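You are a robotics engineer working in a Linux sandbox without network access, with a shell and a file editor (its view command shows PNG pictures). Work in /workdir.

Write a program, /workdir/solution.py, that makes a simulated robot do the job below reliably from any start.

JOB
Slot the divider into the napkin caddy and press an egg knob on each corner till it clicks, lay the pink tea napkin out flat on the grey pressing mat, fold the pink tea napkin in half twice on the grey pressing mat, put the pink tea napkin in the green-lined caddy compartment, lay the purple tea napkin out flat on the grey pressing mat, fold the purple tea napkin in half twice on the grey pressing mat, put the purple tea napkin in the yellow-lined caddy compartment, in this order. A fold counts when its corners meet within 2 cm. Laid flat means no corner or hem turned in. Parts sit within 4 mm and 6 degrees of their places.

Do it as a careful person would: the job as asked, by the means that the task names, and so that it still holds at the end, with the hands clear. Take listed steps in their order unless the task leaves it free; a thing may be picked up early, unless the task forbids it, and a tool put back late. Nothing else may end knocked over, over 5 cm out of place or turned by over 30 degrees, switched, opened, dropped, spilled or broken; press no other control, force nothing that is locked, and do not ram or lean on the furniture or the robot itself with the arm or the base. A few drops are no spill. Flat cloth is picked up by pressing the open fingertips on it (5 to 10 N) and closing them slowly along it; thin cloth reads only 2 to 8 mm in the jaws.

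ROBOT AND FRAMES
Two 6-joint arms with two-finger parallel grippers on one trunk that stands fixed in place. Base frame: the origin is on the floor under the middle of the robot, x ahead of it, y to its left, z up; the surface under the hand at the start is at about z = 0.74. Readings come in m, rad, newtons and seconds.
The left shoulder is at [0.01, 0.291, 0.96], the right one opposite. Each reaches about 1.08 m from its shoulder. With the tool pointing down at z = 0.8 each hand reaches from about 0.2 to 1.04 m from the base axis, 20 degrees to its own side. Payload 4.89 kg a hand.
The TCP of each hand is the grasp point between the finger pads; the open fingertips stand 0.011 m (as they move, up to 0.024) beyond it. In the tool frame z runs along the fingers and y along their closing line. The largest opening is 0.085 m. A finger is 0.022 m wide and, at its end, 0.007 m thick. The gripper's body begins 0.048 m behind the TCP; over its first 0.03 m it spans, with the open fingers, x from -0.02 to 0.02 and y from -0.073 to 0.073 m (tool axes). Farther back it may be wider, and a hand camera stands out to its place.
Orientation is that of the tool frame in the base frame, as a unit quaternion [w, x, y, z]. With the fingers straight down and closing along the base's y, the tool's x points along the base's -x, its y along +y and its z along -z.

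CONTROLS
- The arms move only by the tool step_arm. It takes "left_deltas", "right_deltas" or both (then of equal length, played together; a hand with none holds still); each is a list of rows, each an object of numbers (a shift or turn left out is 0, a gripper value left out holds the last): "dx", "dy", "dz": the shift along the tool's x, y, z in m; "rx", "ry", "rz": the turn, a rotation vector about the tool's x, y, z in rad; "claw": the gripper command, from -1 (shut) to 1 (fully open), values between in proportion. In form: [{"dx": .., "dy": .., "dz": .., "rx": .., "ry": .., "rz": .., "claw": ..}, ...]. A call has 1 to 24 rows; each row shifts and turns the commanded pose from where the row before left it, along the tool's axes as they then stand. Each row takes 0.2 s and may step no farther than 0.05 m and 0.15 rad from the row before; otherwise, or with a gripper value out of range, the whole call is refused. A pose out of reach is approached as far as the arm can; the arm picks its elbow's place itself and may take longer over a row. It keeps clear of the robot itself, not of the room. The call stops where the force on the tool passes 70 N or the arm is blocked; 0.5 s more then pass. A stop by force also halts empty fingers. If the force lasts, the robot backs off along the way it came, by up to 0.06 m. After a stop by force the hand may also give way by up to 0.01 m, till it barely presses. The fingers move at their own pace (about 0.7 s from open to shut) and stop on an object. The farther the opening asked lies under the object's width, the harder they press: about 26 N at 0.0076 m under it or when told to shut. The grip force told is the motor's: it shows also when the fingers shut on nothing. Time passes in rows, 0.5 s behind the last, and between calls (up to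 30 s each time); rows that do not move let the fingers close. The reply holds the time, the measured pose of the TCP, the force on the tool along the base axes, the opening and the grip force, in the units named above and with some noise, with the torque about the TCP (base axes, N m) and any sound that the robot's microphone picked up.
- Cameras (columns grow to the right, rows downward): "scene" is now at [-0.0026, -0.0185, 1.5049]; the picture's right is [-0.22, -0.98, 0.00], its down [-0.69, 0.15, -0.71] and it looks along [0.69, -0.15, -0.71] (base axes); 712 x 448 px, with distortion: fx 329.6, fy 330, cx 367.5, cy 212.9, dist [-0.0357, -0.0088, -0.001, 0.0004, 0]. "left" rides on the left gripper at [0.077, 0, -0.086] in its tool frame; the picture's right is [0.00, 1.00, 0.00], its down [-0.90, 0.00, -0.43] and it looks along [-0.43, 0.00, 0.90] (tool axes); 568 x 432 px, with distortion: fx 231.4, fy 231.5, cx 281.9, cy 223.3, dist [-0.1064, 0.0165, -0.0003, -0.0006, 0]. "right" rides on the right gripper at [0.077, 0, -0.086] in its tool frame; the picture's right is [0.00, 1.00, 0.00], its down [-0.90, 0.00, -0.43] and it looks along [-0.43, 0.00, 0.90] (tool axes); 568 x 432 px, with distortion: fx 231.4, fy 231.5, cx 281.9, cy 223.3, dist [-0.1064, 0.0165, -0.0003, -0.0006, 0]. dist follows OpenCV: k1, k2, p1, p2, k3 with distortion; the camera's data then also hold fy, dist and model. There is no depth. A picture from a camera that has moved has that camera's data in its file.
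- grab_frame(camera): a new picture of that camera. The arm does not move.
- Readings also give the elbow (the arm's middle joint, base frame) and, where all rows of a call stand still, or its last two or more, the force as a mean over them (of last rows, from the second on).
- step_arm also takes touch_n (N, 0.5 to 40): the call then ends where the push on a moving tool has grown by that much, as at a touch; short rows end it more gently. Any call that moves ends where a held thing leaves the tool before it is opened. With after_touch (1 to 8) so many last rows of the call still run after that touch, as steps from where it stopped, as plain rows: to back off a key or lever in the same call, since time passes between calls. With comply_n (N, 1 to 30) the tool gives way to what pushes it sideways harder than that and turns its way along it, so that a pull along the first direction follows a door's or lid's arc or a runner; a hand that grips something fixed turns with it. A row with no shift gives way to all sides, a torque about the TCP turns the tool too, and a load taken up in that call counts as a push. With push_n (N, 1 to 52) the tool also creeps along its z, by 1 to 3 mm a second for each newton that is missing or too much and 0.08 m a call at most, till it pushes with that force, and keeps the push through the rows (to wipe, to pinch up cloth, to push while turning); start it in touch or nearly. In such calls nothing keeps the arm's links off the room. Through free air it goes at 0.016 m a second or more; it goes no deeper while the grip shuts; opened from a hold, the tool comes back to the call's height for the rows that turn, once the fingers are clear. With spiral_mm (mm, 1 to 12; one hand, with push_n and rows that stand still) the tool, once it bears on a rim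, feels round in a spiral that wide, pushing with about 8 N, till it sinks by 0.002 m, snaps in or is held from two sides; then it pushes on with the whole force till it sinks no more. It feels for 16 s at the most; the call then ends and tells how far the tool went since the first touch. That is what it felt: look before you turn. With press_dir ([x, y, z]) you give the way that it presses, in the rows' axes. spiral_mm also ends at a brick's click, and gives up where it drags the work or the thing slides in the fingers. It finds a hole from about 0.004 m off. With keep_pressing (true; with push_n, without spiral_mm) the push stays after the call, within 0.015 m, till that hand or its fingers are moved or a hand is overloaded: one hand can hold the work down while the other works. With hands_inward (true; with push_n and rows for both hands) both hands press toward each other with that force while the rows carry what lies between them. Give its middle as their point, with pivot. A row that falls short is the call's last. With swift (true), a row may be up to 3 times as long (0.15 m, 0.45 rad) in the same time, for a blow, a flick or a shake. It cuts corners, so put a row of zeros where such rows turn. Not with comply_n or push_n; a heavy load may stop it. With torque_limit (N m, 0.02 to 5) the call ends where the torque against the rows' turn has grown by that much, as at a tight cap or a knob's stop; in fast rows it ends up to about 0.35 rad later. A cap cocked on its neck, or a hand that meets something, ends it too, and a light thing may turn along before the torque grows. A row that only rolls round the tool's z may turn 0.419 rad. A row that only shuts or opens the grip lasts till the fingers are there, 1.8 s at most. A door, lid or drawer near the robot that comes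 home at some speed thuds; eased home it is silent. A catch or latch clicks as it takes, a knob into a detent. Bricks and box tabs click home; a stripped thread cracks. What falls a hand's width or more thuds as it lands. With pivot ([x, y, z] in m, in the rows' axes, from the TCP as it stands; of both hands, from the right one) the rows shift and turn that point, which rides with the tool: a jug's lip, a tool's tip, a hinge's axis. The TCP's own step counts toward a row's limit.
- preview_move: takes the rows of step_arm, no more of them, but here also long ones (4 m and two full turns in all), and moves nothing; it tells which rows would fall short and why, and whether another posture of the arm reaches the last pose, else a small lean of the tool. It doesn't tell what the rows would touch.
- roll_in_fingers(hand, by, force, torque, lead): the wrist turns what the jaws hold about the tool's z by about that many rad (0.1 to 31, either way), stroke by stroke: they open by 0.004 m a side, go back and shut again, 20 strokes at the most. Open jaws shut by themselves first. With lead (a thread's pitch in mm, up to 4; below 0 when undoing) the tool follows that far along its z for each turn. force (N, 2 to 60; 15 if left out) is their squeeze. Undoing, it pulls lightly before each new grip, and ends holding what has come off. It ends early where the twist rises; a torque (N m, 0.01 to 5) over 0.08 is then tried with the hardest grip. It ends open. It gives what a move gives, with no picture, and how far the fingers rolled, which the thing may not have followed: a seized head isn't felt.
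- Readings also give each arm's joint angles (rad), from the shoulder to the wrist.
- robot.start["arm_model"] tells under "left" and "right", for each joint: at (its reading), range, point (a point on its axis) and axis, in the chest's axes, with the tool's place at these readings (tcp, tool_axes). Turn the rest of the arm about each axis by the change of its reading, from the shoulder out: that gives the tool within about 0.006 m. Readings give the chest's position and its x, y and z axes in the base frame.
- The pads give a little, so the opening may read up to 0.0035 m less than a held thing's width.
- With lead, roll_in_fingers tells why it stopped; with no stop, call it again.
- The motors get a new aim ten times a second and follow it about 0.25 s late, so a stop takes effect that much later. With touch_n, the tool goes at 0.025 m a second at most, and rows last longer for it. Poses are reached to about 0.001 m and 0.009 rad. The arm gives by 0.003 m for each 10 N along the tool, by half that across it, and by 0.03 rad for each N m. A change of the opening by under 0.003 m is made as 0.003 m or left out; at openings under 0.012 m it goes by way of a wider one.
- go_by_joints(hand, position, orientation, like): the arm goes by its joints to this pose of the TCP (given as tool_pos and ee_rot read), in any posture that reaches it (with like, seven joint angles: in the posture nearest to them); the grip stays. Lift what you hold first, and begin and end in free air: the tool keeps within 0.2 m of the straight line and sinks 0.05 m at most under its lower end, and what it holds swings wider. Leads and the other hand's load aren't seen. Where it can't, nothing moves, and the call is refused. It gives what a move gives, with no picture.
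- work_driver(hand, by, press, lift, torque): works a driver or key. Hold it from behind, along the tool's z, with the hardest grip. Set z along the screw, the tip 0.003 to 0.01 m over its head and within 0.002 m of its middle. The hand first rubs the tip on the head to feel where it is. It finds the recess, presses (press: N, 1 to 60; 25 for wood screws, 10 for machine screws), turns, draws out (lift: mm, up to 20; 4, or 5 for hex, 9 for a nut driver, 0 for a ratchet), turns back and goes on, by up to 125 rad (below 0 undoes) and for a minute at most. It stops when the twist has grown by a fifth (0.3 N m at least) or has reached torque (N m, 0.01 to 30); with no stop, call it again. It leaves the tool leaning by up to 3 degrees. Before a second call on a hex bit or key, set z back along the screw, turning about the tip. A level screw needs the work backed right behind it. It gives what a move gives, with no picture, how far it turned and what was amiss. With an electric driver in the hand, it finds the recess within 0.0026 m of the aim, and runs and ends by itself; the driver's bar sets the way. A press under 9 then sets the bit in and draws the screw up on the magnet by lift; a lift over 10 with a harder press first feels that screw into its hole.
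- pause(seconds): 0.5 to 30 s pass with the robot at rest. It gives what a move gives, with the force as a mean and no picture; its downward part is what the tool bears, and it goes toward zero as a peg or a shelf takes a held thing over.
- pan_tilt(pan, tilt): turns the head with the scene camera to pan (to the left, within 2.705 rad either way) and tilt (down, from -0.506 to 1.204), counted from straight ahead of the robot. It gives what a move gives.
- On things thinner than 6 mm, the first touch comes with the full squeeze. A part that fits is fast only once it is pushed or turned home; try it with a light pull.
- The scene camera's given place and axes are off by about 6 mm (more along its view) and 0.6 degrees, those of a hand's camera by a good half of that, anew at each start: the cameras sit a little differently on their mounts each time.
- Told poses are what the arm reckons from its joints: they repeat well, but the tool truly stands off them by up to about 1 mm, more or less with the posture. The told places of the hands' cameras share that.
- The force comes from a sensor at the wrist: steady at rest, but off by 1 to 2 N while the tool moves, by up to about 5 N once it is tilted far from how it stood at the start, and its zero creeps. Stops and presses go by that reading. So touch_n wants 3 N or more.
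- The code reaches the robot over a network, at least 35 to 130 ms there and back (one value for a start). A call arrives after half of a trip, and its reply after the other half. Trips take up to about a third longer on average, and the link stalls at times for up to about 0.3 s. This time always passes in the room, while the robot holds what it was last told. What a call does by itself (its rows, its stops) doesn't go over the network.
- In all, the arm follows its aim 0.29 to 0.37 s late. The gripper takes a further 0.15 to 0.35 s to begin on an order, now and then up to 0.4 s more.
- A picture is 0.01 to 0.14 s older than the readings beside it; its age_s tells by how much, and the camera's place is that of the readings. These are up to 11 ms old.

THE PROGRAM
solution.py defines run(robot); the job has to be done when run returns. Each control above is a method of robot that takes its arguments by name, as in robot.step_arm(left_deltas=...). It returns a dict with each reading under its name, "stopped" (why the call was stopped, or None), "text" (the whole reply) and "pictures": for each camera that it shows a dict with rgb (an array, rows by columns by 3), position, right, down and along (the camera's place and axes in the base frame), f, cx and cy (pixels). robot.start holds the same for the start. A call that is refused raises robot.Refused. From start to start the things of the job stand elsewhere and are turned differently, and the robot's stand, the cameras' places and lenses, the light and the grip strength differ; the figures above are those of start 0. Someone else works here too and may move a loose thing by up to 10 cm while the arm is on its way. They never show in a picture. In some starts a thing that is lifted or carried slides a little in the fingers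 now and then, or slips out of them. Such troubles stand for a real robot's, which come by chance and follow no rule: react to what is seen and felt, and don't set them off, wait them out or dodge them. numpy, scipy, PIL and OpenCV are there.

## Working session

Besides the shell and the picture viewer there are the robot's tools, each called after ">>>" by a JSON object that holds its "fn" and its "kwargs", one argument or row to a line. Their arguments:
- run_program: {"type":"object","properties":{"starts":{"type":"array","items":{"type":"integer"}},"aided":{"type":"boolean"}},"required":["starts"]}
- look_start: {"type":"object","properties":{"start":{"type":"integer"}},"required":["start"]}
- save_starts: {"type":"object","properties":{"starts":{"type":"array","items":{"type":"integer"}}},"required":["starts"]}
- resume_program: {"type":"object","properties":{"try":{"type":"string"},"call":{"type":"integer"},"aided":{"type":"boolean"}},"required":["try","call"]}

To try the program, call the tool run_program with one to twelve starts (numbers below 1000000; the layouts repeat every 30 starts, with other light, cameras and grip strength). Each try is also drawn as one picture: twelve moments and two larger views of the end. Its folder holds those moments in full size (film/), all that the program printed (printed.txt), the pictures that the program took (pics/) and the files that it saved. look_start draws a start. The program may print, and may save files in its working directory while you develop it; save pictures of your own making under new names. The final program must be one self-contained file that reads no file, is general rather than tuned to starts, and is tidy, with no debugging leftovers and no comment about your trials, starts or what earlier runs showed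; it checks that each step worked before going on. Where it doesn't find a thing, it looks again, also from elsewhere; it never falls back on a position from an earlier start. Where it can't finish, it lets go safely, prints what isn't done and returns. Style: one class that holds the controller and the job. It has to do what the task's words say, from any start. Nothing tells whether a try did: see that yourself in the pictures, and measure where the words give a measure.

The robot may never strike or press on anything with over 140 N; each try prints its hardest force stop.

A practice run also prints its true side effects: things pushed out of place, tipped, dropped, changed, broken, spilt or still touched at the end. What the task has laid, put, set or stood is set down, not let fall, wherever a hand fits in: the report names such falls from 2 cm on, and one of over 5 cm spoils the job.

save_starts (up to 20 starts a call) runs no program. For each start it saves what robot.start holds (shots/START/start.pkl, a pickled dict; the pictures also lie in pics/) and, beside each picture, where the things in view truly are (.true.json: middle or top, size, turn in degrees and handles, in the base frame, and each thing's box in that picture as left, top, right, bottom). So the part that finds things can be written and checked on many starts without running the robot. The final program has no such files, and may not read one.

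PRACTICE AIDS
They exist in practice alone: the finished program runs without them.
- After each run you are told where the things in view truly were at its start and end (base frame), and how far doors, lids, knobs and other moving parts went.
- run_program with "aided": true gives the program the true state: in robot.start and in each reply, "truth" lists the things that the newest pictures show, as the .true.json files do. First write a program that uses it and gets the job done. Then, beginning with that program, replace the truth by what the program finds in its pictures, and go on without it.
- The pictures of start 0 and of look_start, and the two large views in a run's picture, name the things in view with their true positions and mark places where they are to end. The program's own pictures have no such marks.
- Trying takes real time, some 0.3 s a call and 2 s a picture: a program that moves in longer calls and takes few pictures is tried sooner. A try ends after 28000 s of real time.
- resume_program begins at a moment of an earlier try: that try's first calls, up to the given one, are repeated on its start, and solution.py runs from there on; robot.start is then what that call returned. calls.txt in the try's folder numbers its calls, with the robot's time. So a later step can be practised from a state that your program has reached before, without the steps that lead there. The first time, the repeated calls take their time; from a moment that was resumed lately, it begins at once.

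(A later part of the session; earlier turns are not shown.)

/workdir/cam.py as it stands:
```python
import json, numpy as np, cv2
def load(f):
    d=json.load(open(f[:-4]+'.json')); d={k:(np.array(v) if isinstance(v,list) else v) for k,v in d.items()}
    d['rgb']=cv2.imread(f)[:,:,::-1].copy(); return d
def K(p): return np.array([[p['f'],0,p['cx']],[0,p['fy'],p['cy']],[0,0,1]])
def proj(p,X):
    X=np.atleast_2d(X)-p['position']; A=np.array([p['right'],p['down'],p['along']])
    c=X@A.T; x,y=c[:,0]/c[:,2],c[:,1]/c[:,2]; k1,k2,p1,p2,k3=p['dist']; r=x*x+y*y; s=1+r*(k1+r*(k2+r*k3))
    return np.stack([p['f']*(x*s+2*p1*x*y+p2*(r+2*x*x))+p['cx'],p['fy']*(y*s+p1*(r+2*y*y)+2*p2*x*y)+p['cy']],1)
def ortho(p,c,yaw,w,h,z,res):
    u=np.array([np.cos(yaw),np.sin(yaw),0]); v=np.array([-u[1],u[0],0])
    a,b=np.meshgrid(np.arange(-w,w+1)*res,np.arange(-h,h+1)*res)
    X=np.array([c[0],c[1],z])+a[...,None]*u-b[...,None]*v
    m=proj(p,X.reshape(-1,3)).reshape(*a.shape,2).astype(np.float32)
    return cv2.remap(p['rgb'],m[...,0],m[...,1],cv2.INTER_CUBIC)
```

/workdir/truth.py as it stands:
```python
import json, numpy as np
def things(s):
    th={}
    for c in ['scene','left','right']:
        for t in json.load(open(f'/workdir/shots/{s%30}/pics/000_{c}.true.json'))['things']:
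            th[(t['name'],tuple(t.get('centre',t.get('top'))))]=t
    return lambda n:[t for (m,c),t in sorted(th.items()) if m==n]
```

```bash
cd /workdir; cat src/00_head.py src/50_cloth.py
```

```text
"""Assemble the napkin caddy, then flatten, fold and stow two tea napkins.

A hand's pose is (x, y, z, yaw, lean, roll): yaw turns the downward tool about
the vertical, lean tips the fingers away from the camera's side, and roll tips
them along their closing line. A frame is (x, y, yaw) on the table.
"""
from collections import namedtuple
from functools import partial
from itertools import chain

import cv2
import numpy as np
from scipy.optimize import least_squares
from scipy.spatial.transform import Rotation

HANDS = ("left", "right")
SIDE = {"left": 1.0, "right": -1.0}
SQUARE = np.array([[1.0, 1], [1, -1], [-1, -1], [-1, 1]])

# Arm and gripper geometry (m).
SHOULDER = (0.06, 0.42, 0.96)
ARM_SPAN, ARM_OFFSET, WRIST_LINK = 0.809, 0.134, 0.1
PALM, FLANGE, TOOL_LENGTH = 0.08, 0.14, 0.242  # behind the TCP
WRIST_GAP = 0.112  # the least distance between the axes of the two hands and wrists
WALL_GAPS = (0.03, 0.05, 0.058, 0.072)  # from the wall to the jaws, the camera, the flange and the wrist
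HAND_CAMERA = np.array([0.077, 0.0, -0.086])
MOUNT_WEIGHTS = (300, 300, 200, 400, 400, 400)  # how firmly a camera is taken to sit as it is told to
JAW, FINGER_HALF, FINGER_THICK = 0.085, 0.011, 0.007
OPEN_TIP, TIP = 0.011, 0.0245  # the fingertips beyond the TCP, open and shut
FINGER_LINK, FINGER_INSET = 0.05715, 0.0935  # a finger swings on this link, shut at this share of it inward

# The things of the job (m).
TABLE_Z, MAT_Z, MAT_HALF = 0.740, 0.745, 0.19
RIM_Z, LINING_Z, PEG_Z = 0.773, 0.748, 0.7765
CADDY_HALF = (0.206, 0.098)
PEG = (0.196, 0.085)
COMPARTMENT = 0.096
DIVIDER_HALF, DIVIDER_THICK, DIVIDER_Z, DIVIDER_TOP = 0.098, 0.010, 0.772, 0.797
SLOT_RISE = 0.007  # from the mat up to the slots' floor
EGG_Z, EGG_RISE = 0.760, 0.028  # an egg's middle on the mat, and from there up to a peg
EGG_RADIUS = 0.0125
EGG_HOLD = 0.015  # the TCP above a held egg's middle
NAPKIN = 0.297
STITCH = 0.0072  # from a hem to its line of stitches
LEDGE = 0.007  # how far the lower layer is to show beyond the upper one at the corners of the first fold
MIDDLE_LEDGE = 0.0085  # the same midway, where it is pinched for the second fold
TOW_LENGTH = 0.1  # from the fingers to the point about which a towed napkin swings

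# How the jaws work on cloth, along a normal through a point: their first and last opening, the inner
# finger's place (None if both fingers move alike), how much lower the outer one stands, and the push.
Stroke = namedtuple("Stroke", "first last anchor step force")
HEAP_PLOUGH = Stroke(0.040, 0.0, -0.034, 0.0022, 10.0)
HEM_PLOUGH = Stroke(0.036, 0.0, -0.030, 0.0014, 10.0)
CREST_PLOUGH = Stroke(0.050, 0.0, -0.038, 0.0030, 10.0)
PINCH = Stroke(0.044, 0.0, None, 0.0, 8.0)
WIDE_PINCH = Stroke(0.058, 0.0, None, 0.0, 8.0)
NUDGE = Stroke(0.0, 0.0, None, 0.0, 4.0)
LEAST_OPENING = 0.0125  # under which the jaws do not move in small steps
CREST_TILT = 0.45  # lays a fold's pinched crest over as it is set down
# How the left and the right hand may lean away from each other, the best first.
LEANS = ((0, 0), (0.15, 0.15), (0.27, 0.27), (0.36, 0.36), (0.1, 0.45), (0.45, 0.1),
         (-0.15, 0), (0, -0.15), (-0.3, 0), (0, -0.3))

# Colours as (tint, warmth) against the mat's grey: least and most of each.
COLOURS = {
    "wood": ((-0.32, -0.07), (0.22, 0.70)),
    "grey": ((-0.12, 0.12), (-0.25, 0.18)),
    "green": ((-1.30, -0.45), (-0.20, 0.50)),
    "yellow": ((-1.50, -0.42), (0.62, 2.00)),
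    "brown": ((-0.10, 0.25), (0.36, 1.30)),
    "blue": ((-0.40, 0.08), (-1.30, -0.32)),
}


class Job:
    """The controller and the job."""

    class Stuck(Exception):
        """A step cannot be finished."""

    def __init__(self, robot):
        self.robot = robot
        self.reading = robot.start
        self.aim, self.pose = {}, {}
        for hand in HANDS:
            self.pose[hand] = np.zeros(6)
            self.resync(hand)
        self.mount = {camera: np.zeros(6) for camera in ("scene",) + HANDS}
        self.grey = {camera: np.array([0.05, 0.15]) for camera in self.mount}
        self.heard = set()
        self.table = self.mat = self.caddy = self.napkin_place = None

    # ------------------------------------------------------- seeing napkins

    @staticmethod
    def dyed(view, colour, glare=True):
        """Where a map shows a napkin's colour, which pales where the picture is overexposed."""
        (tint, warmth), light = np.moveaxis(view["chroma"], -1, 0), view["rgb"].max(axis=-1)
        pale = glare & (light > max(0.88 * np.percentile(light * view["seen"], 99), 180))
        cloth = (tint > np.where(pale, -0.08, 0.19)) & (light > 45) & view["seen"]
        return cloth & ((tint - warmth > 0.33) == (colour == "purple"))

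    def napkin_patch(self, view, colour):
        """The part of a map that a napkin covers, or None."""
        sure = self.dyed(view, colour, glare=False) & self.inside(view, self.table, -0.025)
        patches = self.blobs(view, self.dyed(view, colour) & self.inside(view, self.table, -0.005), 0.002, 0.003)
        return max(patches, key=lambda patch: sure[patch].sum(), default=None)

    def napkin_outline(self, picture, colour):
        """A napkin's outline in a picture, anticlockwise, and whether all of it is in view; or None."""
        view = self.table_view(picture, cell=0.004)
        sure = self.dyed(view, colour, glare=False) & self.inside(view, self.table, -0.01)
        patches = self.blobs(view, sure, 0.003, 0.012)
        if not patches:
            return None
        view = self.overhead(picture, view["xy"][patches[0]].mean(axis=0), 0.33, MAT_Z, 0.001)
        patch = self.napkin_patch(view, colour)
        if patch is None:
            return None
        patch = patch.astype(np.uint8)
        contour = cv2.findContours(patch, cv2.RETR_EXTERNAL, cv2.CHAIN_APPROX_NONE)[0][0][::-1, 0]
        whole = view["seen"][cv2.dilate(patch, np.ones((7, 7), np.uint8)) > 0].all()
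        return view["xy"][contour[:, 1], contour[:, 0]], whole

    def see_napkin(self, colour, near):
        """A napkin's whole outline from above."""
        def guesses():
            yield near
            for picture in self.views_of_table():
                found = self.napkin_outline(picture, colour)
                yield found and self.box(found[0])[0]

        for guess in guesses():
            for height in () if guess is None else (0.42, 0.5, 0.58):
                hand = "left" if guess[1] > -0.05 else "right"
                self.park([other for other in HANDS if other != hand])
                found = self.napkin_outline(self.look(hand, guess, height, self.outward(hand, guess)), colour)
                if found is None:
                    break
                guess = self.napkin_place = self.box(found[0])[0]
                if found[1]:
                    return found[0]
        raise self.Stuck(f"the {colour} napkin was not found")

    def vertices(self, outline):
        """Indices of the outline's points at which its convex hull bends."""
        kept = list(np.sort(cv2.convexHull(outline.astype(np.float32), returnPoints=False)[:, 0]))
        while len(kept) > 3:
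            points = outline[kept]
            before, chords = np.roll(points, 1, axis=0), np.roll(points, -1, axis=0) - np.roll(points, 1, axis=0)
            bulges = [abs((point - start) @ self.across(self.unit(chord)))
                      for point, start, chord in zip(points, before, chords)]
            if min(bulges) > 0.007:
                break
            del kept[int(np.argmin(bulges))]
        return kept

    def inner_angle(self, outline, index):
        """The outline's angle at a point, between its courses a little way off on either side."""
        near, far = (np.take(outline, index + np.array([steps, -steps]), axis=0, mode="wrap") for steps in (10, 45))
        ahead, back = far - near
        return (self.bearing(back) - self.bearing(ahead)) % (2 * np.pi)

    def brim(self, outline, point, normal):
        """The point, moved along a normal to the outline's outermost place across a finger's width."""
        offsets = outline - point
        near = offsets[(np.abs(offsets @ self.across(normal)) < 0.011) & (np.abs(offsets @ normal) < 0.025)]
        return point + normal * (np.percentile(near @ normal, 80) if len(near) else 0.0)

    @staticmethod
    def best_path(gain):
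        """The way down a table's rows, a column aside at most from row to row, that gathers the most; with its mean."""
        totals = [gain[0]]
        for row in gain[1:]:
            padded = np.pad(totals[-1] - 0.1, 1, constant_values=-1e3)
            totals.append(row + np.max([padded[:-2], totals[-1], padded[2:]], axis=0))
        path = [int(totals[-1].argmax())]
        for total in totals[-2::-1]:
            first = max(path[-1] - 1, 0)
            path.append(first + int(total[first:path[-1] + 2].argmax()))
        return np.array(path[::-1]), totals[-1].max() / len(gain)

    def hem_lines(self, picture, colour, origin, along, inward, length):
        """How far inward of a line a folded napkin's brim and its uppermost hem run, every 2 mm of a stretch.
        The innermost line of stitches tells the hem, or its sharp edge where it curls up; NaN if none shows."""
        runs, offsets = np.arange(0.0, length, 0.0005), np.arange(-0.025, 0.055, 0.0005)
        points = origin + runs[:, None, None] * along + offsets[:, None] * inward
        rgb, seen = self.sample(picture, np.insert(points, 2, self.floor(origin) + 0.002, axis=-1))
        rgb = cv2.GaussianBlur(rgb, (0, 0), 0.6, sigmaY=4.0)[::4]
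        cloth = self.dyed(dict(rgb=rgb, chroma=self.chroma(picture, rgb), seen=seen[::4]), colour)
        bare = ~cloth & ~np.roll(cloth, 4, axis=1) & (offsets < 0.02)
        brim = np.where(bare, np.arange(len(offsets)) + 1, 0).max(axis=1)
        cloth[:, -6:] = False
        light = np.log(rgb.sum(axis=-1) + 12)
        near, far = (np.array([np.roll(light, k, axis=1), np.roll(light, -k, axis=1)]) - light for k in (3, 6))
        groove = (4 * near.mean(axis=0) - far.mean(axis=0)) / 3
        grain = np.median(np.abs(groove[cloth])) if cloth.any() else 1.0
        stitches = np.clip(np.minimum(near.min(axis=0), groove) / max(2.5 * grain, 0.015), 0, 1) * cloth
        edges = np.clip((2 * np.abs(near[0] - near[1]) - np.abs(far[0] - far[1])) / 0.22, 0, 1) ** 2 * cloth
        hem, outer, columns = np.full(len(rgb), np.nan), brim + 3, np.arange(len(offsets))
        while True:
            path, strength = self.best_path(stitches * (columns > outer[:, None] + 4))
            if strength < 0.42:
                break
            outer = np.maximum(path, outer)
            hem = offsets[outer] - STITCH
        path, strength = self.best_path(edges * (offsets > np.fmax(offsets[brim] + 0.004, hem + 0.003)[:, None]))
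        return offsets[brim], offsets[path] if strength > 0.5 else hem

    def corner_gaps(self, picture, colour, corner, ways):
        """How far the uppermost sheet's corner lies inside the outline's, along the two sides that leave it."""
        lines = [self.hem_lines(picture, colour, corner + 0.025 * along, along, inward, 0.09)
                 for inward, along in (ways, ways[::-1])]
        return [np.median((hem - brim)[:15]) for brim, hem in lines]

    def peek(self, places, height, yaw):
        """Close pictures of a place for each hand named."""
        self.park([hand for hand in HANDS if hand not in places])
        self.travel({hand: self.viewpoint(hand, place, height, yaw) for hand, place in places.items()}, JAW, 0.86)
        return [self.shoot(hand) for hand in places]

    # ----------------------------------------------------- handling napkins

    def tipped(self, place, z, yaw, lean=0.0, roll=0.0):
        """The pose with the shut fingertips at a place."""
        pose = self.posed(place, z, yaw, lean, roll)
        pose[:3] -= self.rotation(yaw, lean, roll).apply([0, 0, TIP])
        return pose

    def reaching(self, hand, place, z, yaw, lean=0.0, roll=0.0):
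        """The same, tipped outward as far as reach needs."""
        way = self.heading(self.outward(hand, place) - yaw)
        for tilt in np.arange(0.0, 0.9, 0.04):
            pose = self.tipped(place, z, yaw, *([lean, roll] + tilt * way))
            if self.reachable(hand, pose):
                return pose
        return self.within_reach(hand, self.tipped(place, z, yaw, lean, roll))

    def fingertips(self, pose):
        return pose[:3] + self.rotation(*pose[3:]).apply([0, 0, TIP])

    def floor(self, place):
        if np.all(self.offsets_in(self.caddy, place) < CADDY_HALF):
            return LINING_Z
        return MAT_Z if self.on_mat(place) else TABLE_Z

    def has_room(self, place):
        """Whether fingers can work at a place, which is on the table and away from the caddy's walls."""
        off = self.offsets_in(self.caddy, place)
        in_compartment = np.all(np.abs(off - [COMPARTMENT, 0.0]) < 0.068)
        return place[0] > self.near_edge() + 0.02 and (in_compartment or np.any(off - CADDY_HALF > 0.03))

    def near_edge(self):
        return self.table[:, 0].min()

    def holding(self, hand):
        return self.opening(hand) > 0.0006 and self.reading[hand + "_gripper_force"] > 1.0

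    def stroke_poses(self, grips, stroke, width, rise=0.0):
        """The hands' poses at one opening of a stroke; a grip is (point, normal, yaw, lean)."""
        drawn_back = TIP - OPEN_TIP + FINGER_LINK * (np.cos(np.arcsin(JAW / 2 / FINGER_LINK - FINGER_INSET))
                                                     - np.cos(np.arcsin(width / 2 / FINGER_LINK - FINGER_INSET)))
        slope = stroke.step / (max(width, 0.016) + FINGER_THICK)
        rise += abs(slope) * (width + FINGER_THICK) / 2 - drawn_back
        poses = {}
        for hand, (point, normal, yaw, lean) in grips.items():
            place = point if stroke.anchor is None else point + (stroke.anchor + width / 2) * normal
            roll = -slope * np.sign(self.across(self.heading(yaw)) @ normal)
            poses[hand] = self.tipped(place, self.floor(point) + FINGER_HALF * abs(np.sin(lean)) + rise, yaw, lean, roll)
        return poses

    def can_take(self, poses):
        return self.apart(poses) and all(map(self.reachable, poses, poses.values()))

    def can_stroke(self, grips, stroke):
        return all(self.has_room(grip[0]) for grip in grips.values()) and \
            all(self.can_take(self.stroke_poses(grips, stroke, width, rise))
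                for width, rise in ((stroke.first, 0.04), (stroke.last, -0.005)))

    def lone_grip(self, point, normal, stroke):
        """A grip for one hand that can make a stroke there, as upright as may be; or None.
        Without a normal the jaws close across the arm's plane."""
        for lean in (0.0, 0.15, 0.3, 0.45, 0.6):
            for hand in HANDS if point[1] > -0.05 else HANDS[::-1]:
                plane = self.outward(hand, point)
                way = self.across(self.heading(plane)) if normal is None else normal
                grips = {hand: (point, way, plane + self.wrap(self.bearing(way) + np.pi / 2 - plane, np.pi), lean)}
                if self.can_stroke(grips, stroke):
                    return grips
        return None

    def pair_grips(self, points, normal, stroke, track=None, choices=LEANS):
        """Grips for the left and the right hand at two points, with the cameras outboard where the wrists allow
        it, and leaning as room and reach need, there and on the track from their middle; None if there are none."""
        along = self.wrap(self.bearing(points[1] - points[0]) + np.pi / 2)
        holds = {}
        for hand, point in zip(HANDS, points):
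            yaw = along - SIDE[hand] * np.pi / 2
            inboard = abs(yaw - self.outward(hand, point)) > 2.85
            holds[hand] = (point, yaw + inboard * SIDE[hand] * np.pi, 1 - 2 * inboard)
        for leans in choices:
            grips = {hand: (point, normal, yaw, sign * lean)
                     for (hand, (point, yaw, sign)), lean in zip(holds.items(), leans)}
            middle, hold = self.hold(grips, stroke)
            if self.can_stroke(grips, stroke) and (track is None or self.can_carry(hold, track(middle))):
                return grips
        return None

    def reach_poses(self, poses, jaws=None, **options):
        return self.move({hand: [pose] for hand, pose in poses.items()}, jaws, **options)

    def bear_down(self, grips, stroke):
        """Bring the fingertips down where a stroke begins, till they press; False if they did not get there."""
        self.park([hand for hand in HANDS if hand not in grips])
        if not self.travel(self.stroke_poses(grips, stroke, stroke.first, 0.07), stroke.first, 0.84):
            return False
        self.reach_poses(self.stroke_poses(grips, stroke, stroke.first, 0.002), step=0.018)
        return self.reach_poses({hand: self.pose[hand] for hand in grips}, rest=2, push_n=stroke.force)

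    def rise(self, hands, height):
        """Lift the hands out of a push."""
        self.reach_poses({hand: self.shifted(hand, height) for hand in hands}, step=0.012, rest=1)
        for hand in hands:
            self.resync(hand)

    def work_jaws(self, grips, stroke):
        """Press the fingertips on the cloth and slowly open or shut them along it."""
        if self.bear_down(grips, stroke):
            last = max(stroke.last, LEAST_OPENING)
            widths = [*np.linspace(stroke.first, last, int(abs(last - stroke.first) / 0.004) + 1), stroke.last]
            if stroke.anchor is None:
                self.move({hand: [self.pose[hand]] * len(widths[1:]) for hand in grips}, widths[1:], push_n=stroke.force)
            else:
                self.plough(grips, stroke, widths)
            for _ in range(2):
                if not stroke.last and any(self.reading[hand + "_gripper_force"] < 2 for hand in grips):
                    self.set_jaws(grips, 0.0)
        self.rise(grips, 0.018)

    def plough(self, grips, stroke, widths):
        """Take the jaws through openings while the hands shift so that the inner fingers stay in their places."""
        stages = [self.stroke_poses(grips, stroke, width, 0.0 if width else 0.001) for width in widths]
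        paths = {}
        for hand in grips:
            path = self.pose[hand] + [poses[hand] - stages[0][hand] for poses in stages]
            paths[hand] = np.stack([(path[:-1] + path[1:]) / 2, path[1:]], axis=1).reshape(-1, 6)
        self.move(paths, np.repeat(widths[1:], 2), rest=0 if stroke.last else 3)

    def take(self, grips, stroke):
        """Pick up cloth; True if every hand got some, else they let go again."""
        self.work_jaws(grips, stroke)
        caught = all(map(self.holding, grips))
        if not caught:
            self.release(grips)
        return caught

    def nudge(self, grips, shifts):
        """Press lightly on the uppermost layer with shut fingers and slide it."""
        if grips is None:
            return
        if self.bear_down(grips, NUDGE):
            slid = {hand: self.pose[hand] + [*shift, 0, 0, 0, 0] for hand, shift in zip(grips, shifts)}
            self.reach_poses(slid, step=0.003, rest=1)
        self.rise(grips, 0.018)

    def hold(self, grips, stroke):
        """The middle between the shut fingertips, and each hand's offset from it and attitude."""
        poses = self.stroke_poses(grips, stroke._replace(step=0.0), 0.0)
        middle = np.mean([self.fingertips(pose)[:2] for pose in poses.values()], axis=0)
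        return middle, {hand: (self.fingertips(pose)[:2] - middle, pose[3:]) for hand, pose in poses.items()}

    def held_poses(self, hold, x, y, rise, turn, *tilt):
        """The hands' poses with the hold's middle at a place over the mat, turned, and tipped toward x and y."""
        poses = {}
        for hand, (offset, (yaw, *slant)) in hold.items():
            slant = slant + self.placed(np.array([0, 0, -yaw - turn]), tilt or (0.0, 0.0))
            poses[hand] = self.reaching(hand, self.placed(np.array([x, y, turn]), offset), MAT_Z + rise, yaw + turn, *slant)
        return poses

    def can_carry(self, hold, track):
        stages = np.array([[poses[hand] for hand in hold] for poses in (self.held_poses(hold, *point) for point in track)])
        stages = np.concatenate(np.linspace(stages[:-1], stages[1:], 4))
        return all(self.apart(dict(zip(hold, poses))) for poses in stages)

    def carry(self, hold, track, step=0.045):
        """Take a hold through waypoints for as long as a hand has cloth; True if every hand still has."""
        stages = [self.held_poses(hold, *point) for point in track]
        while stages and any(map(self.holding, hold)):
            if self.move({hand: [poses[hand] for poses in stages] for hand in hold}, step=step, rest=1):
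                break
            gaps = [sum(np.linalg.norm(poses[hand][:3] - self.pose[hand][:3]) for hand in hold) for poses in stages]
            self.reach_poses(stages[int(np.argmin(gaps))], step=step)
            stages = stages[int(np.argmin(gaps)) + 1:]
        return all(map(self.holding, hold))

    def drag_track(self, middle, turn, length, x, y, tilt=0.0):
        """Waypoints that lift cloth of some length till it hangs free, let it down in front of the table and
        draw it over the table's edge, which irons out what trails, to a place on the mat."""
        front, rise = self.near_edge() - (0.05 if length < NAPKIN else 0.07), min(0.3 * length, 0.075)
        halfway = 0.6 * middle + 0.4 * np.array([front, y])
        return [(*middle, 0.04, 0.0), (*halfway, length + 0.03, turn / 2), (front, y, length + 0.02, turn),
                (front, y, rise, turn), (x - 0.12, y, rise, turn), (x - 0.02, y, 0.025, turn, -tilt, 0.0),
                (x, y, 0.009, turn, -tilt, 0.0)]

    def drag(self, grips, stroke, track):
        """Take the napkin and lay it down along a track; True if no hand missed or lost it."""
        if not self.take(grips, stroke):
            return False
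        middle, hold = self.hold(grips, stroke)
        track = track(middle)
        kept = self.carry(hold, track[:4]) and self.carry(hold, track[4:], 0.035)
        if not kept:
            self.carry(hold, self.drag_track(middle, track[-1][3], NAPKIN, self.mat[0] + 0.15, track[-1][1])[4:])
        self.release(hold)
        return kept

    def release(self, hands, width=0.015):
        """Open a little and draw the fingers off the cloth along their length."""
        self.set_jaws(hands, width)
        back = {hand: self.pose[hand] - np.append(self.aim[hand][1].apply([0, 0, 0.04]), [0, 0, 0]) for hand in hands}
        self.reach_poses({hand: self.within_reach(hand, pose) for hand, pose in back.items()}, step=0.02)
```

```bash
cd /workdir; cat dbg.py; cat s4.py; cat h.py; cat build.sh
```

```text
import pickle, zlib
_n=[0]; V={}; SALT=0; RNG=[None]; CAP=[3000]; ST=dict(colour='pink',stage='')
def seed(robot): RNG[0]=np.random.default_rng(zlib.crc32(repr(robot.start['left_tool_pos']).encode()+repr(robot.start['right_tool_pos']).encode())+SALT)
def choose(*a): return a[RNG[0].integers(len(a))]
def wrap(name):
    def deco(f):
        old=getattr(Job,name); setattr(Job,name,lambda j,*a,**k:f(j,lambda *b,**c:old(j,*b,**c),*a,**k))
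    return deco
def nearest(j,c):
    L=j.robot.things('tea napkin'); return min(L,key=lambda t:np.linalg.norm(np.array(t['centre'][:2])-c[:2])) if L else None
def dump(j,name,pic,**k): pickle.dump(dict(k,colour=ST['colour'],stage=ST['stage'],mat=j.mat,caddy=j.caddy,pic=pic,mount=j.mount,grey=j.grey,table=j.table),open(name,'wb'))
def mm(x): return np.nan_to_num(1000*np.asarray(x,float),nan=999).round().astype(int).tolist()
def corners(n):
    if not n: return ''
    C=np.array(n['own_corners']); D=np.linalg.norm(C[:,None]-C,axis=2); d=np.sort(D[np.triu_indices(4,1)])
    return 'FOUR %d %s'%(1000*d[-1],mm(C-C.mean(0))) if d[-1]<.08 else 'PAIRS %s'%mm([(C[a]-C[b])*np.sign(C[a,2]-C[b,2]+1e-6) for a in range(4) for b in range(a) if D[a,b]<.07]) if d[1]<.07 else 'Z %s'%mm(C[:,2]-MAT_Z)
@wrap('shoot')
def _(j,f,c):
    p=f(c); j.robot.last=p; return p
@wrap('see_napkin')
def _(j,f,colour,near):
    if time.time()-j.robot.t0>CAP[0]: raise j.Stuck('time')
    ST['colour']=colour; o=f(colour,near); c=j.box(o)[0]; v=j.overhead(j.robot.last,c,0.24,MAT_Z,0.0012); n=nearest(j,c); _n[0]+=1
    im=np.ascontiguousarray(np.clip(v['rgb'],0,255).astype(np.uint8)); px=lambda p:tuple(np.round((np.array(p[:2])-v['xy'][0,0])/v['cell']).astype(int).tolist())
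    for p in o[j.vertices(o)]: cv2.circle(im,px(p),2,(255,255,0),-1)
    for p in n['own_corners'] if n else (): cv2.circle(im,px(p),5,(0,255,0),1)
    ST.update(im=im,px=px,file='d%02d.png'%_n[0],text='%s %.2f/%s'%(ST['stage'],j.spread(o),n and n['lies_open'])); save()
    dump(j,'d%02d.pkl'%_n[0],j.robot.last,outline=o,nap=n)
    log('SEE',_n[0],colour,ST['stage'],'%.2f'%j.spread(o),n and n['lies_open'],'box',mm(2*j.box(o)[1]),'top',n and n['top_z'],corners(n)); return o
def save():
    im=np.ascontiguousarray(ST['im'].transpose(1,0,2)[::-1,::-1]); cv2.putText(im,ST['text'],(200,14),0,0.5,(255,255,255),1); cv2.imwrite(ST['file'],im[...,::-1])
@wrap('bear_down')
def _(j,f,grips,stroke):
    if 'im' in ST:
        for h,g in grips.items(): cv2.line(ST['im'],ST['px'](g[0]),ST['px'](g[0]-0.015*g[1]),(0,0,255) if h=='left' else (0,0,0),2)
        save()
    ok=f(grips,stroke); log('PRESS',ok,mm(stroke[:2]),{h[0]:np.round([*g[0],*g[2:]],3).tolist() for h,g in grips.items()}); return ok
@wrap('take')
def _(j,f,grips,stroke):
    ok=f(grips,stroke); log('BITE',ST['stage'],ok,len(grips),'pinch' if stroke.anchor is None else 'plough',mm(stroke.first),ST.get('bite')); return ok
@wrap('work_jaws')
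def _(j,f,grips,stroke):
    f(grips,stroke); ST['bite']=[(round(1000*j.opening(h),1),round(j.reading[h+'_gripper_force'])) for h in grips]
@wrap('carry')
def _(j,f,*a):
    ok=f(*a)
    if not ok: log('LOST')
    return ok
@wrap('flaws')
def _(j,f,o):
    r=f(o); log('FLAWS',mm([x[0] for x in r])); return r
@wrap('peek')
def _(j,f,places,height,yaw):
    P=f(places,height,yaw)
    for p,place in zip(P,places.values()):
        _n[0]+=1; n=nearest(j,place); dump(j,'c%02d.pkl'%_n[0],p,place=place,nap=n)
    log('PEEK',_n[0],ST['stage'],corners(n)); return P
@wrap('corner_gaps')
def _(j,f,picture,colour,corner,ways):
    r=f(picture,colour,corner,ways); log('GAPS',mm(r),np.round([*corner,*ways[0],*ways[1]],4).tolist()); return r
@wrap('hem_lines')
def _(j,f,*a):
    r=f(*a)
    if a[-1]<.08: b,u=np.median(np.array(r)[:,np.r_[:9,-9:0]],axis=1); log('HEM',mm(0),mm(b),mm(u))
    return r
@wrap('socket_depth')
def _(j,f,c,w):
    r=f(c,w); log('SOCKET',w,r,[(e['centre'],e.get('tilt')) for e in j.robot.things('egg knob')]); return r
@wrap('nudge')
def _(j,f,grips,shifts):
    log('NUDGE',grips and len(grips),mm(shifts)); f(grips,shifts)
def staged(name,tag,before=None):
    @wrap(name)
    def _(j,f,*a):
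        ST['stage']=tag
        if before: before()
        r=f(*a); log('STEP',name,r is not None if name in ('flatten','stow') else r,'t=%.0f/%.0f'%(j.reading['clock'],time.time()-j.robot.t0),V); return r
def vary(tag): pass
for name,tag in (('flatten','flat'),('fold_first','fold1'),('square_up','square'),('fold_second','fold2'),('stow','stow')): staged(name,tag,lambda tag=tag:vary(tag))
@wrap('corners_meet')
def _(j,f,*a):
    r=f(*a); log('STEP corners_meet',ST['stage'],r); return r
@wrap('fit_eggs')
def _(j,f):
    f(); log('ASSEMBLED',j.reading['clock'],time.time()-j.robot.t0)
    log('CAL',repr(dict(mat=j.mat.tolist(),table=j.table.tolist(),caddy=j.caddy.tolist(),mount={k:v.tolist() for k,v in j.mount.items()},grey={k:v.tolist() for k,v in j.grey.items()})))
def whole(robot):
    r=Spy(robot); j=Job(r); seed(robot); j.run(); j.shoot('scene')
    for n in r.things('tea napkin'): log('FINAL',n['centre'],n['lies_open'],n['top_z'],corners(n))
    log('END',j.reading['clock'],time.time()-r.t0)
import sys,re,glob
for d in sys.argv[1:]:
    out=[];cur=''
    for l in open(d+'/log.txt'):
        w=l.split()
        if not w: continue
        if w[0]=='SEE':
            if w[3]=='flat': cur+=' '+w[4][1:] if w[4][0]=='0' else ' '+w[4]
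            else:
                m=re.search(r'FOUR (\d+)',l); b=re.search(r'box \[(\d+), (\d+)',l); cur+=' [%s %sx%s%s]'%(w[1],b.group(1),b.group(2),' F'+m.group(1) if m else '')
        elif w[0]=='BITE':
            b=re.findall(r'\(([-\d.]+),',l)
            cur+=('' if w[2]=='True' else 'X')+({'36':'H','40':'T'}.get(w[5],'P') if w[1]=='flat' else ' b'+'/'.join(b))
        elif w[0]=='LOST': cur+='!'
        elif w[0]=='NUDGE': cur+=' n'+w[1]
        elif w[0]=='GAPS': cur+=' g'+''.join(w[1:3]).strip('[]').replace('999','-')
        elif w[0]=='HEM': cur+=' h%d'%(int(w[3])-int(w[2]))
        elif w[0]=='PEEK':
            m=re.search(r'FOUR (\d+)',l)
            if m: cur+=' c%s'%w[1]
        elif w[0]=='STEP':
            if w[1]=='flatten': out.append(cur+' FLAT '+w[3]); cur='    '
            elif w[1]=='corners_meet': cur+=' <MEET %s>'%w[3]
            elif w[2] in('None','False'): cur+=' <%s %s>'%(w[1],w[2])
            else: cur+=' |'
        elif w[0] in('ASSEMBLED','END'): out.append(cur+' '+w[0]+' %.0f/%.0f'%(float(w[1]),float(w[2]))); cur=''
    print('==',d); print('\n'.join(out)); 
    if cur: print(cur)
# offline harness: real source + saved pictures
import sys,pickle,numpy as np,cv2,glob,os,json
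from cam import load as _load
from truth import things
np.set_printoptions(precision=4, suppress=True, linewidth=170)
log=truth=draw=lambda *a,**k:0
exec(''.join(open(f).read() for f in sorted(glob.glob('/workdir/src/*.py'))))
def blank():
    j=Job.__new__(Job); j.mount={c:np.zeros(6) for c in ('scene',)+HANDS}; j.grey={c:np.array([.05,.15]) for c in j.mount}; j.table=j.mat=j.caddy=None; return j
def pic(f,jaws=.085):
    p=_load(f); p['name']=f[:-4].split('_')[-1]
    if p['name']!='scene':
        a=np.arctan2(.43,.9); A=np.array([[0,1,0],[-np.cos(a),0,-np.sin(a)],[-np.sin(a),0,np.cos(a)]])
        R=Rotation.from_matrix(np.array([p['right'],p['down'],p['along']]).T@A); p.update(jaws=jaws,tool=(p['position']-R.apply(HAND_CAMERA),R))
    return p
def files(run): return [f for f in sorted(glob.glob(run+'/pics/*.png'),key=lambda f:int(os.path.basename(f).split('_')[0])) if '/000_' not in f]
def surveyed(run):
    c=run+'/survey.pkl'; j=blank()
    if os.path.exists(c): j.__dict__.update(pickle.load(open(c,'rb'))); return j
    P=[pic(f) for f in files(run)[:7]]; j.mat=j.spot_mat(P[0]); j.table=j.spot_table(P[0]); j.calibrate(P); j.table=j.spot_table(P[0])
    pickle.dump(j.__dict__,open(c,'wb')); return j
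def load(f):
    d=pickle.load(open(f,'rb')); j=blank(); j.mat=d['mat']; j.mount=d['mount']; j.grey=d['grey']; j.table=d['table']; return j,d
def ortho(j,p,c,half,z,cell):
    v=j.overhead(p,c,half,z,cell); return v,np.ascontiguousarray(np.clip(v['rgb'],0,255).astype(np.uint8))
def px(v,p): return tuple(np.round((np.array(p[:2])-v['xy'][0,0])/v['cell']).astype(int).tolist())
def up(im,text=''):
    im=np.ascontiguousarray(im.transpose(1,0,2)[::-1,::-1]); cv2.putText(im,text,(4,14),0,0.45,(255,255,0),1); return im
def sheet(T,c,out='tmp/m.png'):
    T=T+[T[0]*0]*(-len(T)%c); cv2.imwrite(out,np.vstack([np.hstack(T[i:i+c]) for i in range(0,len(T),c)])[...,::-1])
#!/bin/bash
# build.sh            -> final program ; build.sh exp.py -> dev program
cd /workdir
if [ -z "$1" ]; then cat src/*.py > solution.py; else cat $(ls src/*.py | grep -v 99_run) dev.py dbg.py cal.py "$@" > solution.py; fi
python3 -m py_compile solution.py
```

```bash
cd /workdir; time python3 t52.py 058; cat src/60_flatten.py | head -180
```

```text
fold2 0:11(9) 1:25(26) 2:12(11) 3:13(10) 4:13(12) 7:11(11) 7:16(16) 7:13(13) 8:19(20) 8:19(20) 9:22(15) 10:14(11) 10:20(21) 11:17(15) 14:15(16) 15:18(19) 18:26(22) 19:19(19) 22:18(17) 28:25(26) 30:22(17)
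stow 5:12(9) 9:14(13) 9:26(26) 11:15(15) 12:17(15) 12:17(17) 13:14(13) 13:25(19) 15:19(19) 16:16(16) 17:20(21) 17:18(17) 18:19(18) 19:22(22) 20:22(21) 23:22(21) 35:32(32)
    # ----------------------------------------------------------- flattening

    @staticmethod
    def spread(outline):
        """The outline's area as a share of the whole napkin's."""
        return cv2.contourArea(outline.astype(np.float32)) / NAPKIN ** 2

    def quadrangle(self, outline):
        """The four points, anticlockwise, at which the outline's sides would meet."""
        centre, half, bearing = self.box(outline)
        boxed = self.placed(np.array([*centre, bearing]), half * SQUARE[::-1])
        corners = []
        for index, corner in enumerate(boxed):
            lines = []
            for neighbour, other in (boxed[[index - 1, index - 3]], boxed[[index - 3, index - 1]]):
                along, inward = ((outline - corner) @ self.unit(point - corner) for point in (neighbour, other))
                side = outline[(along > 0.035) & (along < 0.11) & (inward < 0.05)]
                if len(side) < 20:
                    return boxed
                line = cv2.fitLine(side.astype(np.float32), cv2.DIST_L1, 0, 1e-4, 1e-3)[:, 0]
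                lines.append(np.append(self.across(line[:2]), self.across(line[:2]) @ line[2:]))
            corners.append(np.linalg.lstsq(np.array(lines)[:, :2], np.array(lines)[:, 2], rcond=None)[0])
        return np.array(corners)

    def flaws(self, outline):
        """Where the brim of a spread napkin falls short of its square, as (depth, point, normal), the worst first."""
        corners, flaws, worst = self.quadrangle(outline), [], []
        ways = [self.unit(corners[k + 1] - corners[k] + corners[k - 2] - corners[k - 1]) for k in (0, 1)]
        for axes in (np.array(ways), np.array(ways[::-1])):
            along, aside = np.linalg.solve(axes.T, outline.T)
            stations = np.linspace(*np.percentile(aside, [12, 88]) + [0.014, -0.014], 24)
            threads = [along[np.abs(aside - station) < 0.003] for station in stations]
            ends = np.array([(-thread.min(), thread.max()) for thread in threads])
            short = np.percentile(ends, 75, axis=0) - ends + 0.003 * np.array([-1, 1]) * axes[0, 0]
            for station, end, index in zip(stations, ends, short.argmax(axis=1)):
                sign = 2 * index - 1
                flaws.append((NAPKIN - end.sum(), [sign * end[index], station] @ axes, sign * axes[0]))
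        for corner in corners:
            diagonal = self.unit(corner - corners.mean(axis=0))
            depth = np.min((corner - outline) @ diagonal)
            (worst if depth > 0.012 else flaws).append((depth, corner - depth * diagonal, diagonal))
        for flaw in sorted(flaws, key=lambda flaw: -flaw[0]):
            if flaw[0] > 0.007 and all(np.linalg.norm(flaw[1] - other[1]) > 0.045 for other in worst):
                worst.append(flaw)
        return sorted(worst, key=lambda flaw: -flaw[0])

    def comb(self, depth, point, normal):
        """Pin the cloth with one finger and wipe outward with the other, which turns a hem or corner out."""
        depth = min(depth, 0.028)
        stroke = Stroke(LEAST_OPENING, 2 * depth + 0.028, -depth - 0.026, -0.0005, 7.0)
        grips = self.lone_grip(point, normal, stroke)
        if grips:
            self.work_jaws(grips, stroke)

    def hem_runs(self, outline):
        """Fairly straight stretches of the outline as (worth, start, end, whole). A whole hem is long and has
        square corners; else those at a square corner or at the tail, which hung lowest, are the best."""
        kept, runs = self.vertices(outline), []
        for skip in (1, 2, 3):
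            for ends in zip(kept, np.roll(kept, -skip)):
                start, end = outline[list(ends)]
                length, normal = np.linalg.norm(end - start), -self.across(self.unit(end - start))
                if not 0.085 < length < 0.32:
                    continue
                offsets = (np.roll(outline, -ends[0], axis=0)[:(ends[1] - ends[0]) % len(outline)] - start) @ normal
                hollow, bulge = -np.percentile(offsets, 20), offsets.max()
                squares = sum(abs(self.inner_angle(outline, index) - np.pi / 2) < 0.4 for index in ends)
                at_tail = min(start[0], end[0]) < outline[:, 0].min() + 0.025
                crooked = 2 * max(hollow, 0) + bulge
                likely = squares == 2 or (squares and self.spread(outline) > 0.4)
                if likely and length > 0.24 and hollow < 0.014 and bulge < 0.01 + 0.011 * squares:
                    just_held = normal[0] > 0.8
                    runs.append((0.0 if just_held else 0.3 + length + 0.05 * squares - crooked, start, end, True))
                elif bulge < 0.012 and (normal[0] < -0.4 or at_tail):
                    worth = min(length, 0.17) + 0.05 * at_tail - 0.08 * normal[0] + 0.03 * squares - crooked
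                    runs.append((worth, start, end, False))
        return runs

    def hem_plans(self, outline, stroke, flaws=()):
        """Two-handed ways to lay the napkin anew, the most promising first, as (grips, stroke, track). A plough takes
        all that lies at the brim, a pinch farther in only the uppermost layer. Flaws are ironed out best by trailing."""
        plans, depth = [], 0.04 * (stroke.anchor is None)
        flawed = self.unit(sum((flaw[0] * flaw[2] for flaw in flaws), np.zeros(2)))
        for worth, start, end, whole in self.hem_runs(outline):
            along = self.unit(end - start)
            normal, inset = -self.across(along), np.clip((np.linalg.norm(end - start) - 0.09) / 3, 0.013, 0.022)
            first, second = (self.brim(outline, point, normal) - depth * normal
                             for point in (start + inset * along, end - inset * along))
            for points, facing, cost in (((second, first), 0.0, 0.0), ((first, second), np.pi, 0.04 * whole)):
                turn = self.wrap(facing - self.bearing(normal))
                length, ahead = (NAPKIN - 0.02, 0.105) if whole else (0.39, 0.14)
                track = partial(self.drag_track, turn=turn, length=length, x=self.mat[0] + ahead, y=self.mat[1])
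                if abs(turn) < 1.85:
                    plans.append((worth - cost - 0.01 * max(turn, 0) - 0.035 * flawed @ normal, points, normal, track))
        for _, points, normal, track in sorted(plans, key=lambda plan: -plan[0]):
            grips = self.pair_grips(points, normal, stroke, track)
            if grips:
                yield grips, stroke, track

    def lone_plans(self, point, normal, stroke):
        """The way to lay the napkin with one hand that takes it at a point, if one can."""
        grips = self.lone_grip(point, normal, stroke)
        for hand in grips or ():
            y = self.mat[1] + np.clip(SIDE[hand] * 0.1 - self.mat[1], -0.06, 0.06)
            yield grips, stroke, partial(self.drag_track, turn=0.0, length=0.39, x=self.mat[0] + 0.19, y=y)

    def tip_plans(self, outline, laid):
        """One-handed ways, beside the outline's tips: the tail first if it was laid, else the farthest out."""
        def worth(index):
            stands_out = np.linalg.norm(outline[index] - outline.mean(axis=0))
            return -outline[index, 0] if laid else stands_out - 0.03 * self.inner_angle(outline, index)

        for index in sorted(self.vertices(outline), key=worth, reverse=True):
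            for way in (1, -1):
                behind, point, ahead = np.take(outline, index + 35 * way + np.array([-15, 0, 15]), axis=0, mode="wrap")
                normal = -self.across(self.unit(ahead - behind))
                yield from self.lone_plans(self.brim(outline, point, normal), normal, HEAP_PLOUGH)

    def heap_plans(self, outline):
        """One-handed ways that need no room at the brim: a pinch well inside the outline."""
        contour = outline.astype(np.float32)
        spots = np.linspace(outline.mean(axis=0), outline[::40], 4, endpoint=False).reshape(-1, 2)
        for spot in sorted(spots, key=lambda spot: -cv2.pointPolygonTest(contour, spot.tolist(), True)):
            yield from self.lone_plans(spot, None, PINCH)

    def lay_plans(self, outline, stalls, flaws):
        """All ways to lay the napkin anew, the best first; they change with the number of lays that gained nothing."""
        centre = outline.mean(axis=0)
        if self.floor(centre) == LINING_Z:
            return self.heap_plans(outline)
        laid = self.on_mat(centre)
        stroke = (HEM_PLOUGH, HEM_PLOUGH, PINCH, HEM_PLOUGH, None)[stalls] if laid else None
        return chain(self.hem_plans(outline, stroke, flaws) if stroke else (),
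                     self.tip_plans(outline, laid), self.heap_plans(outline))

    def flatten(self, colour, near=None):
        """Lay the napkin out again and again, each time by the best hem that shows, and comb out what stays
        turned in; returns its flat outline. One that was handled before is near a known place and may be doubled."""
        best, stalls = (0.0, 0) if near is None else (1.0, 1)
        missed, combed, combings = [], 0, 0
        for _ in range(32):
            outline = self.see_napkin(colour, near)
            near, spread, flaws = outline.mean(axis=0), self.spread(outline), []
            if spread > 0.88 and self.on_mat(outline):
                flaws = self.flaws(outline)
                allowed = 0.007 if not combed else 0.010 if combings < 6 else 0.012
                if spread > 0.95 and all(flaw[0] < allowed for flaw in flaws):
                    return outline
                deep = [flaw[0] for flaw in flaws if flaw[0] > 0.012]
                if combed < 3 and spread > 0.94 and len(deep) < 4 and max(deep, default=0) < 0.045:
                    for flaw in flaws[:4]:
                        self.comb(*flaw)
                    combed, combings = combed + 1, combings + 1
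                    continue
            if not missed:
                stalls = 0 if spread > min(best + 0.05, 0.85) else min(stalls + 1, 4)
            self.park()
            for grips, stroke, track in self.lay_plans(outline, stalls, flaws):
                place = np.mean([grip[0] for grip in grips.values()], axis=0)
                if sum(np.linalg.norm(place - other) < 0.025 for other in missed) < 2:
                    break
            else:
                break
            if self.drag(grips, stroke, track):
                near, missed, combed = self.mat[:2], [], 0
                best = max(best, spread) if len(grips) > 1 else 0.0
            else:
                missed.append(place)
        raise self.Stuck(f"the {colour} napkin does not lie flat")

real	0m2.962s
user	0m2.965s
sys	0m0.165s
```

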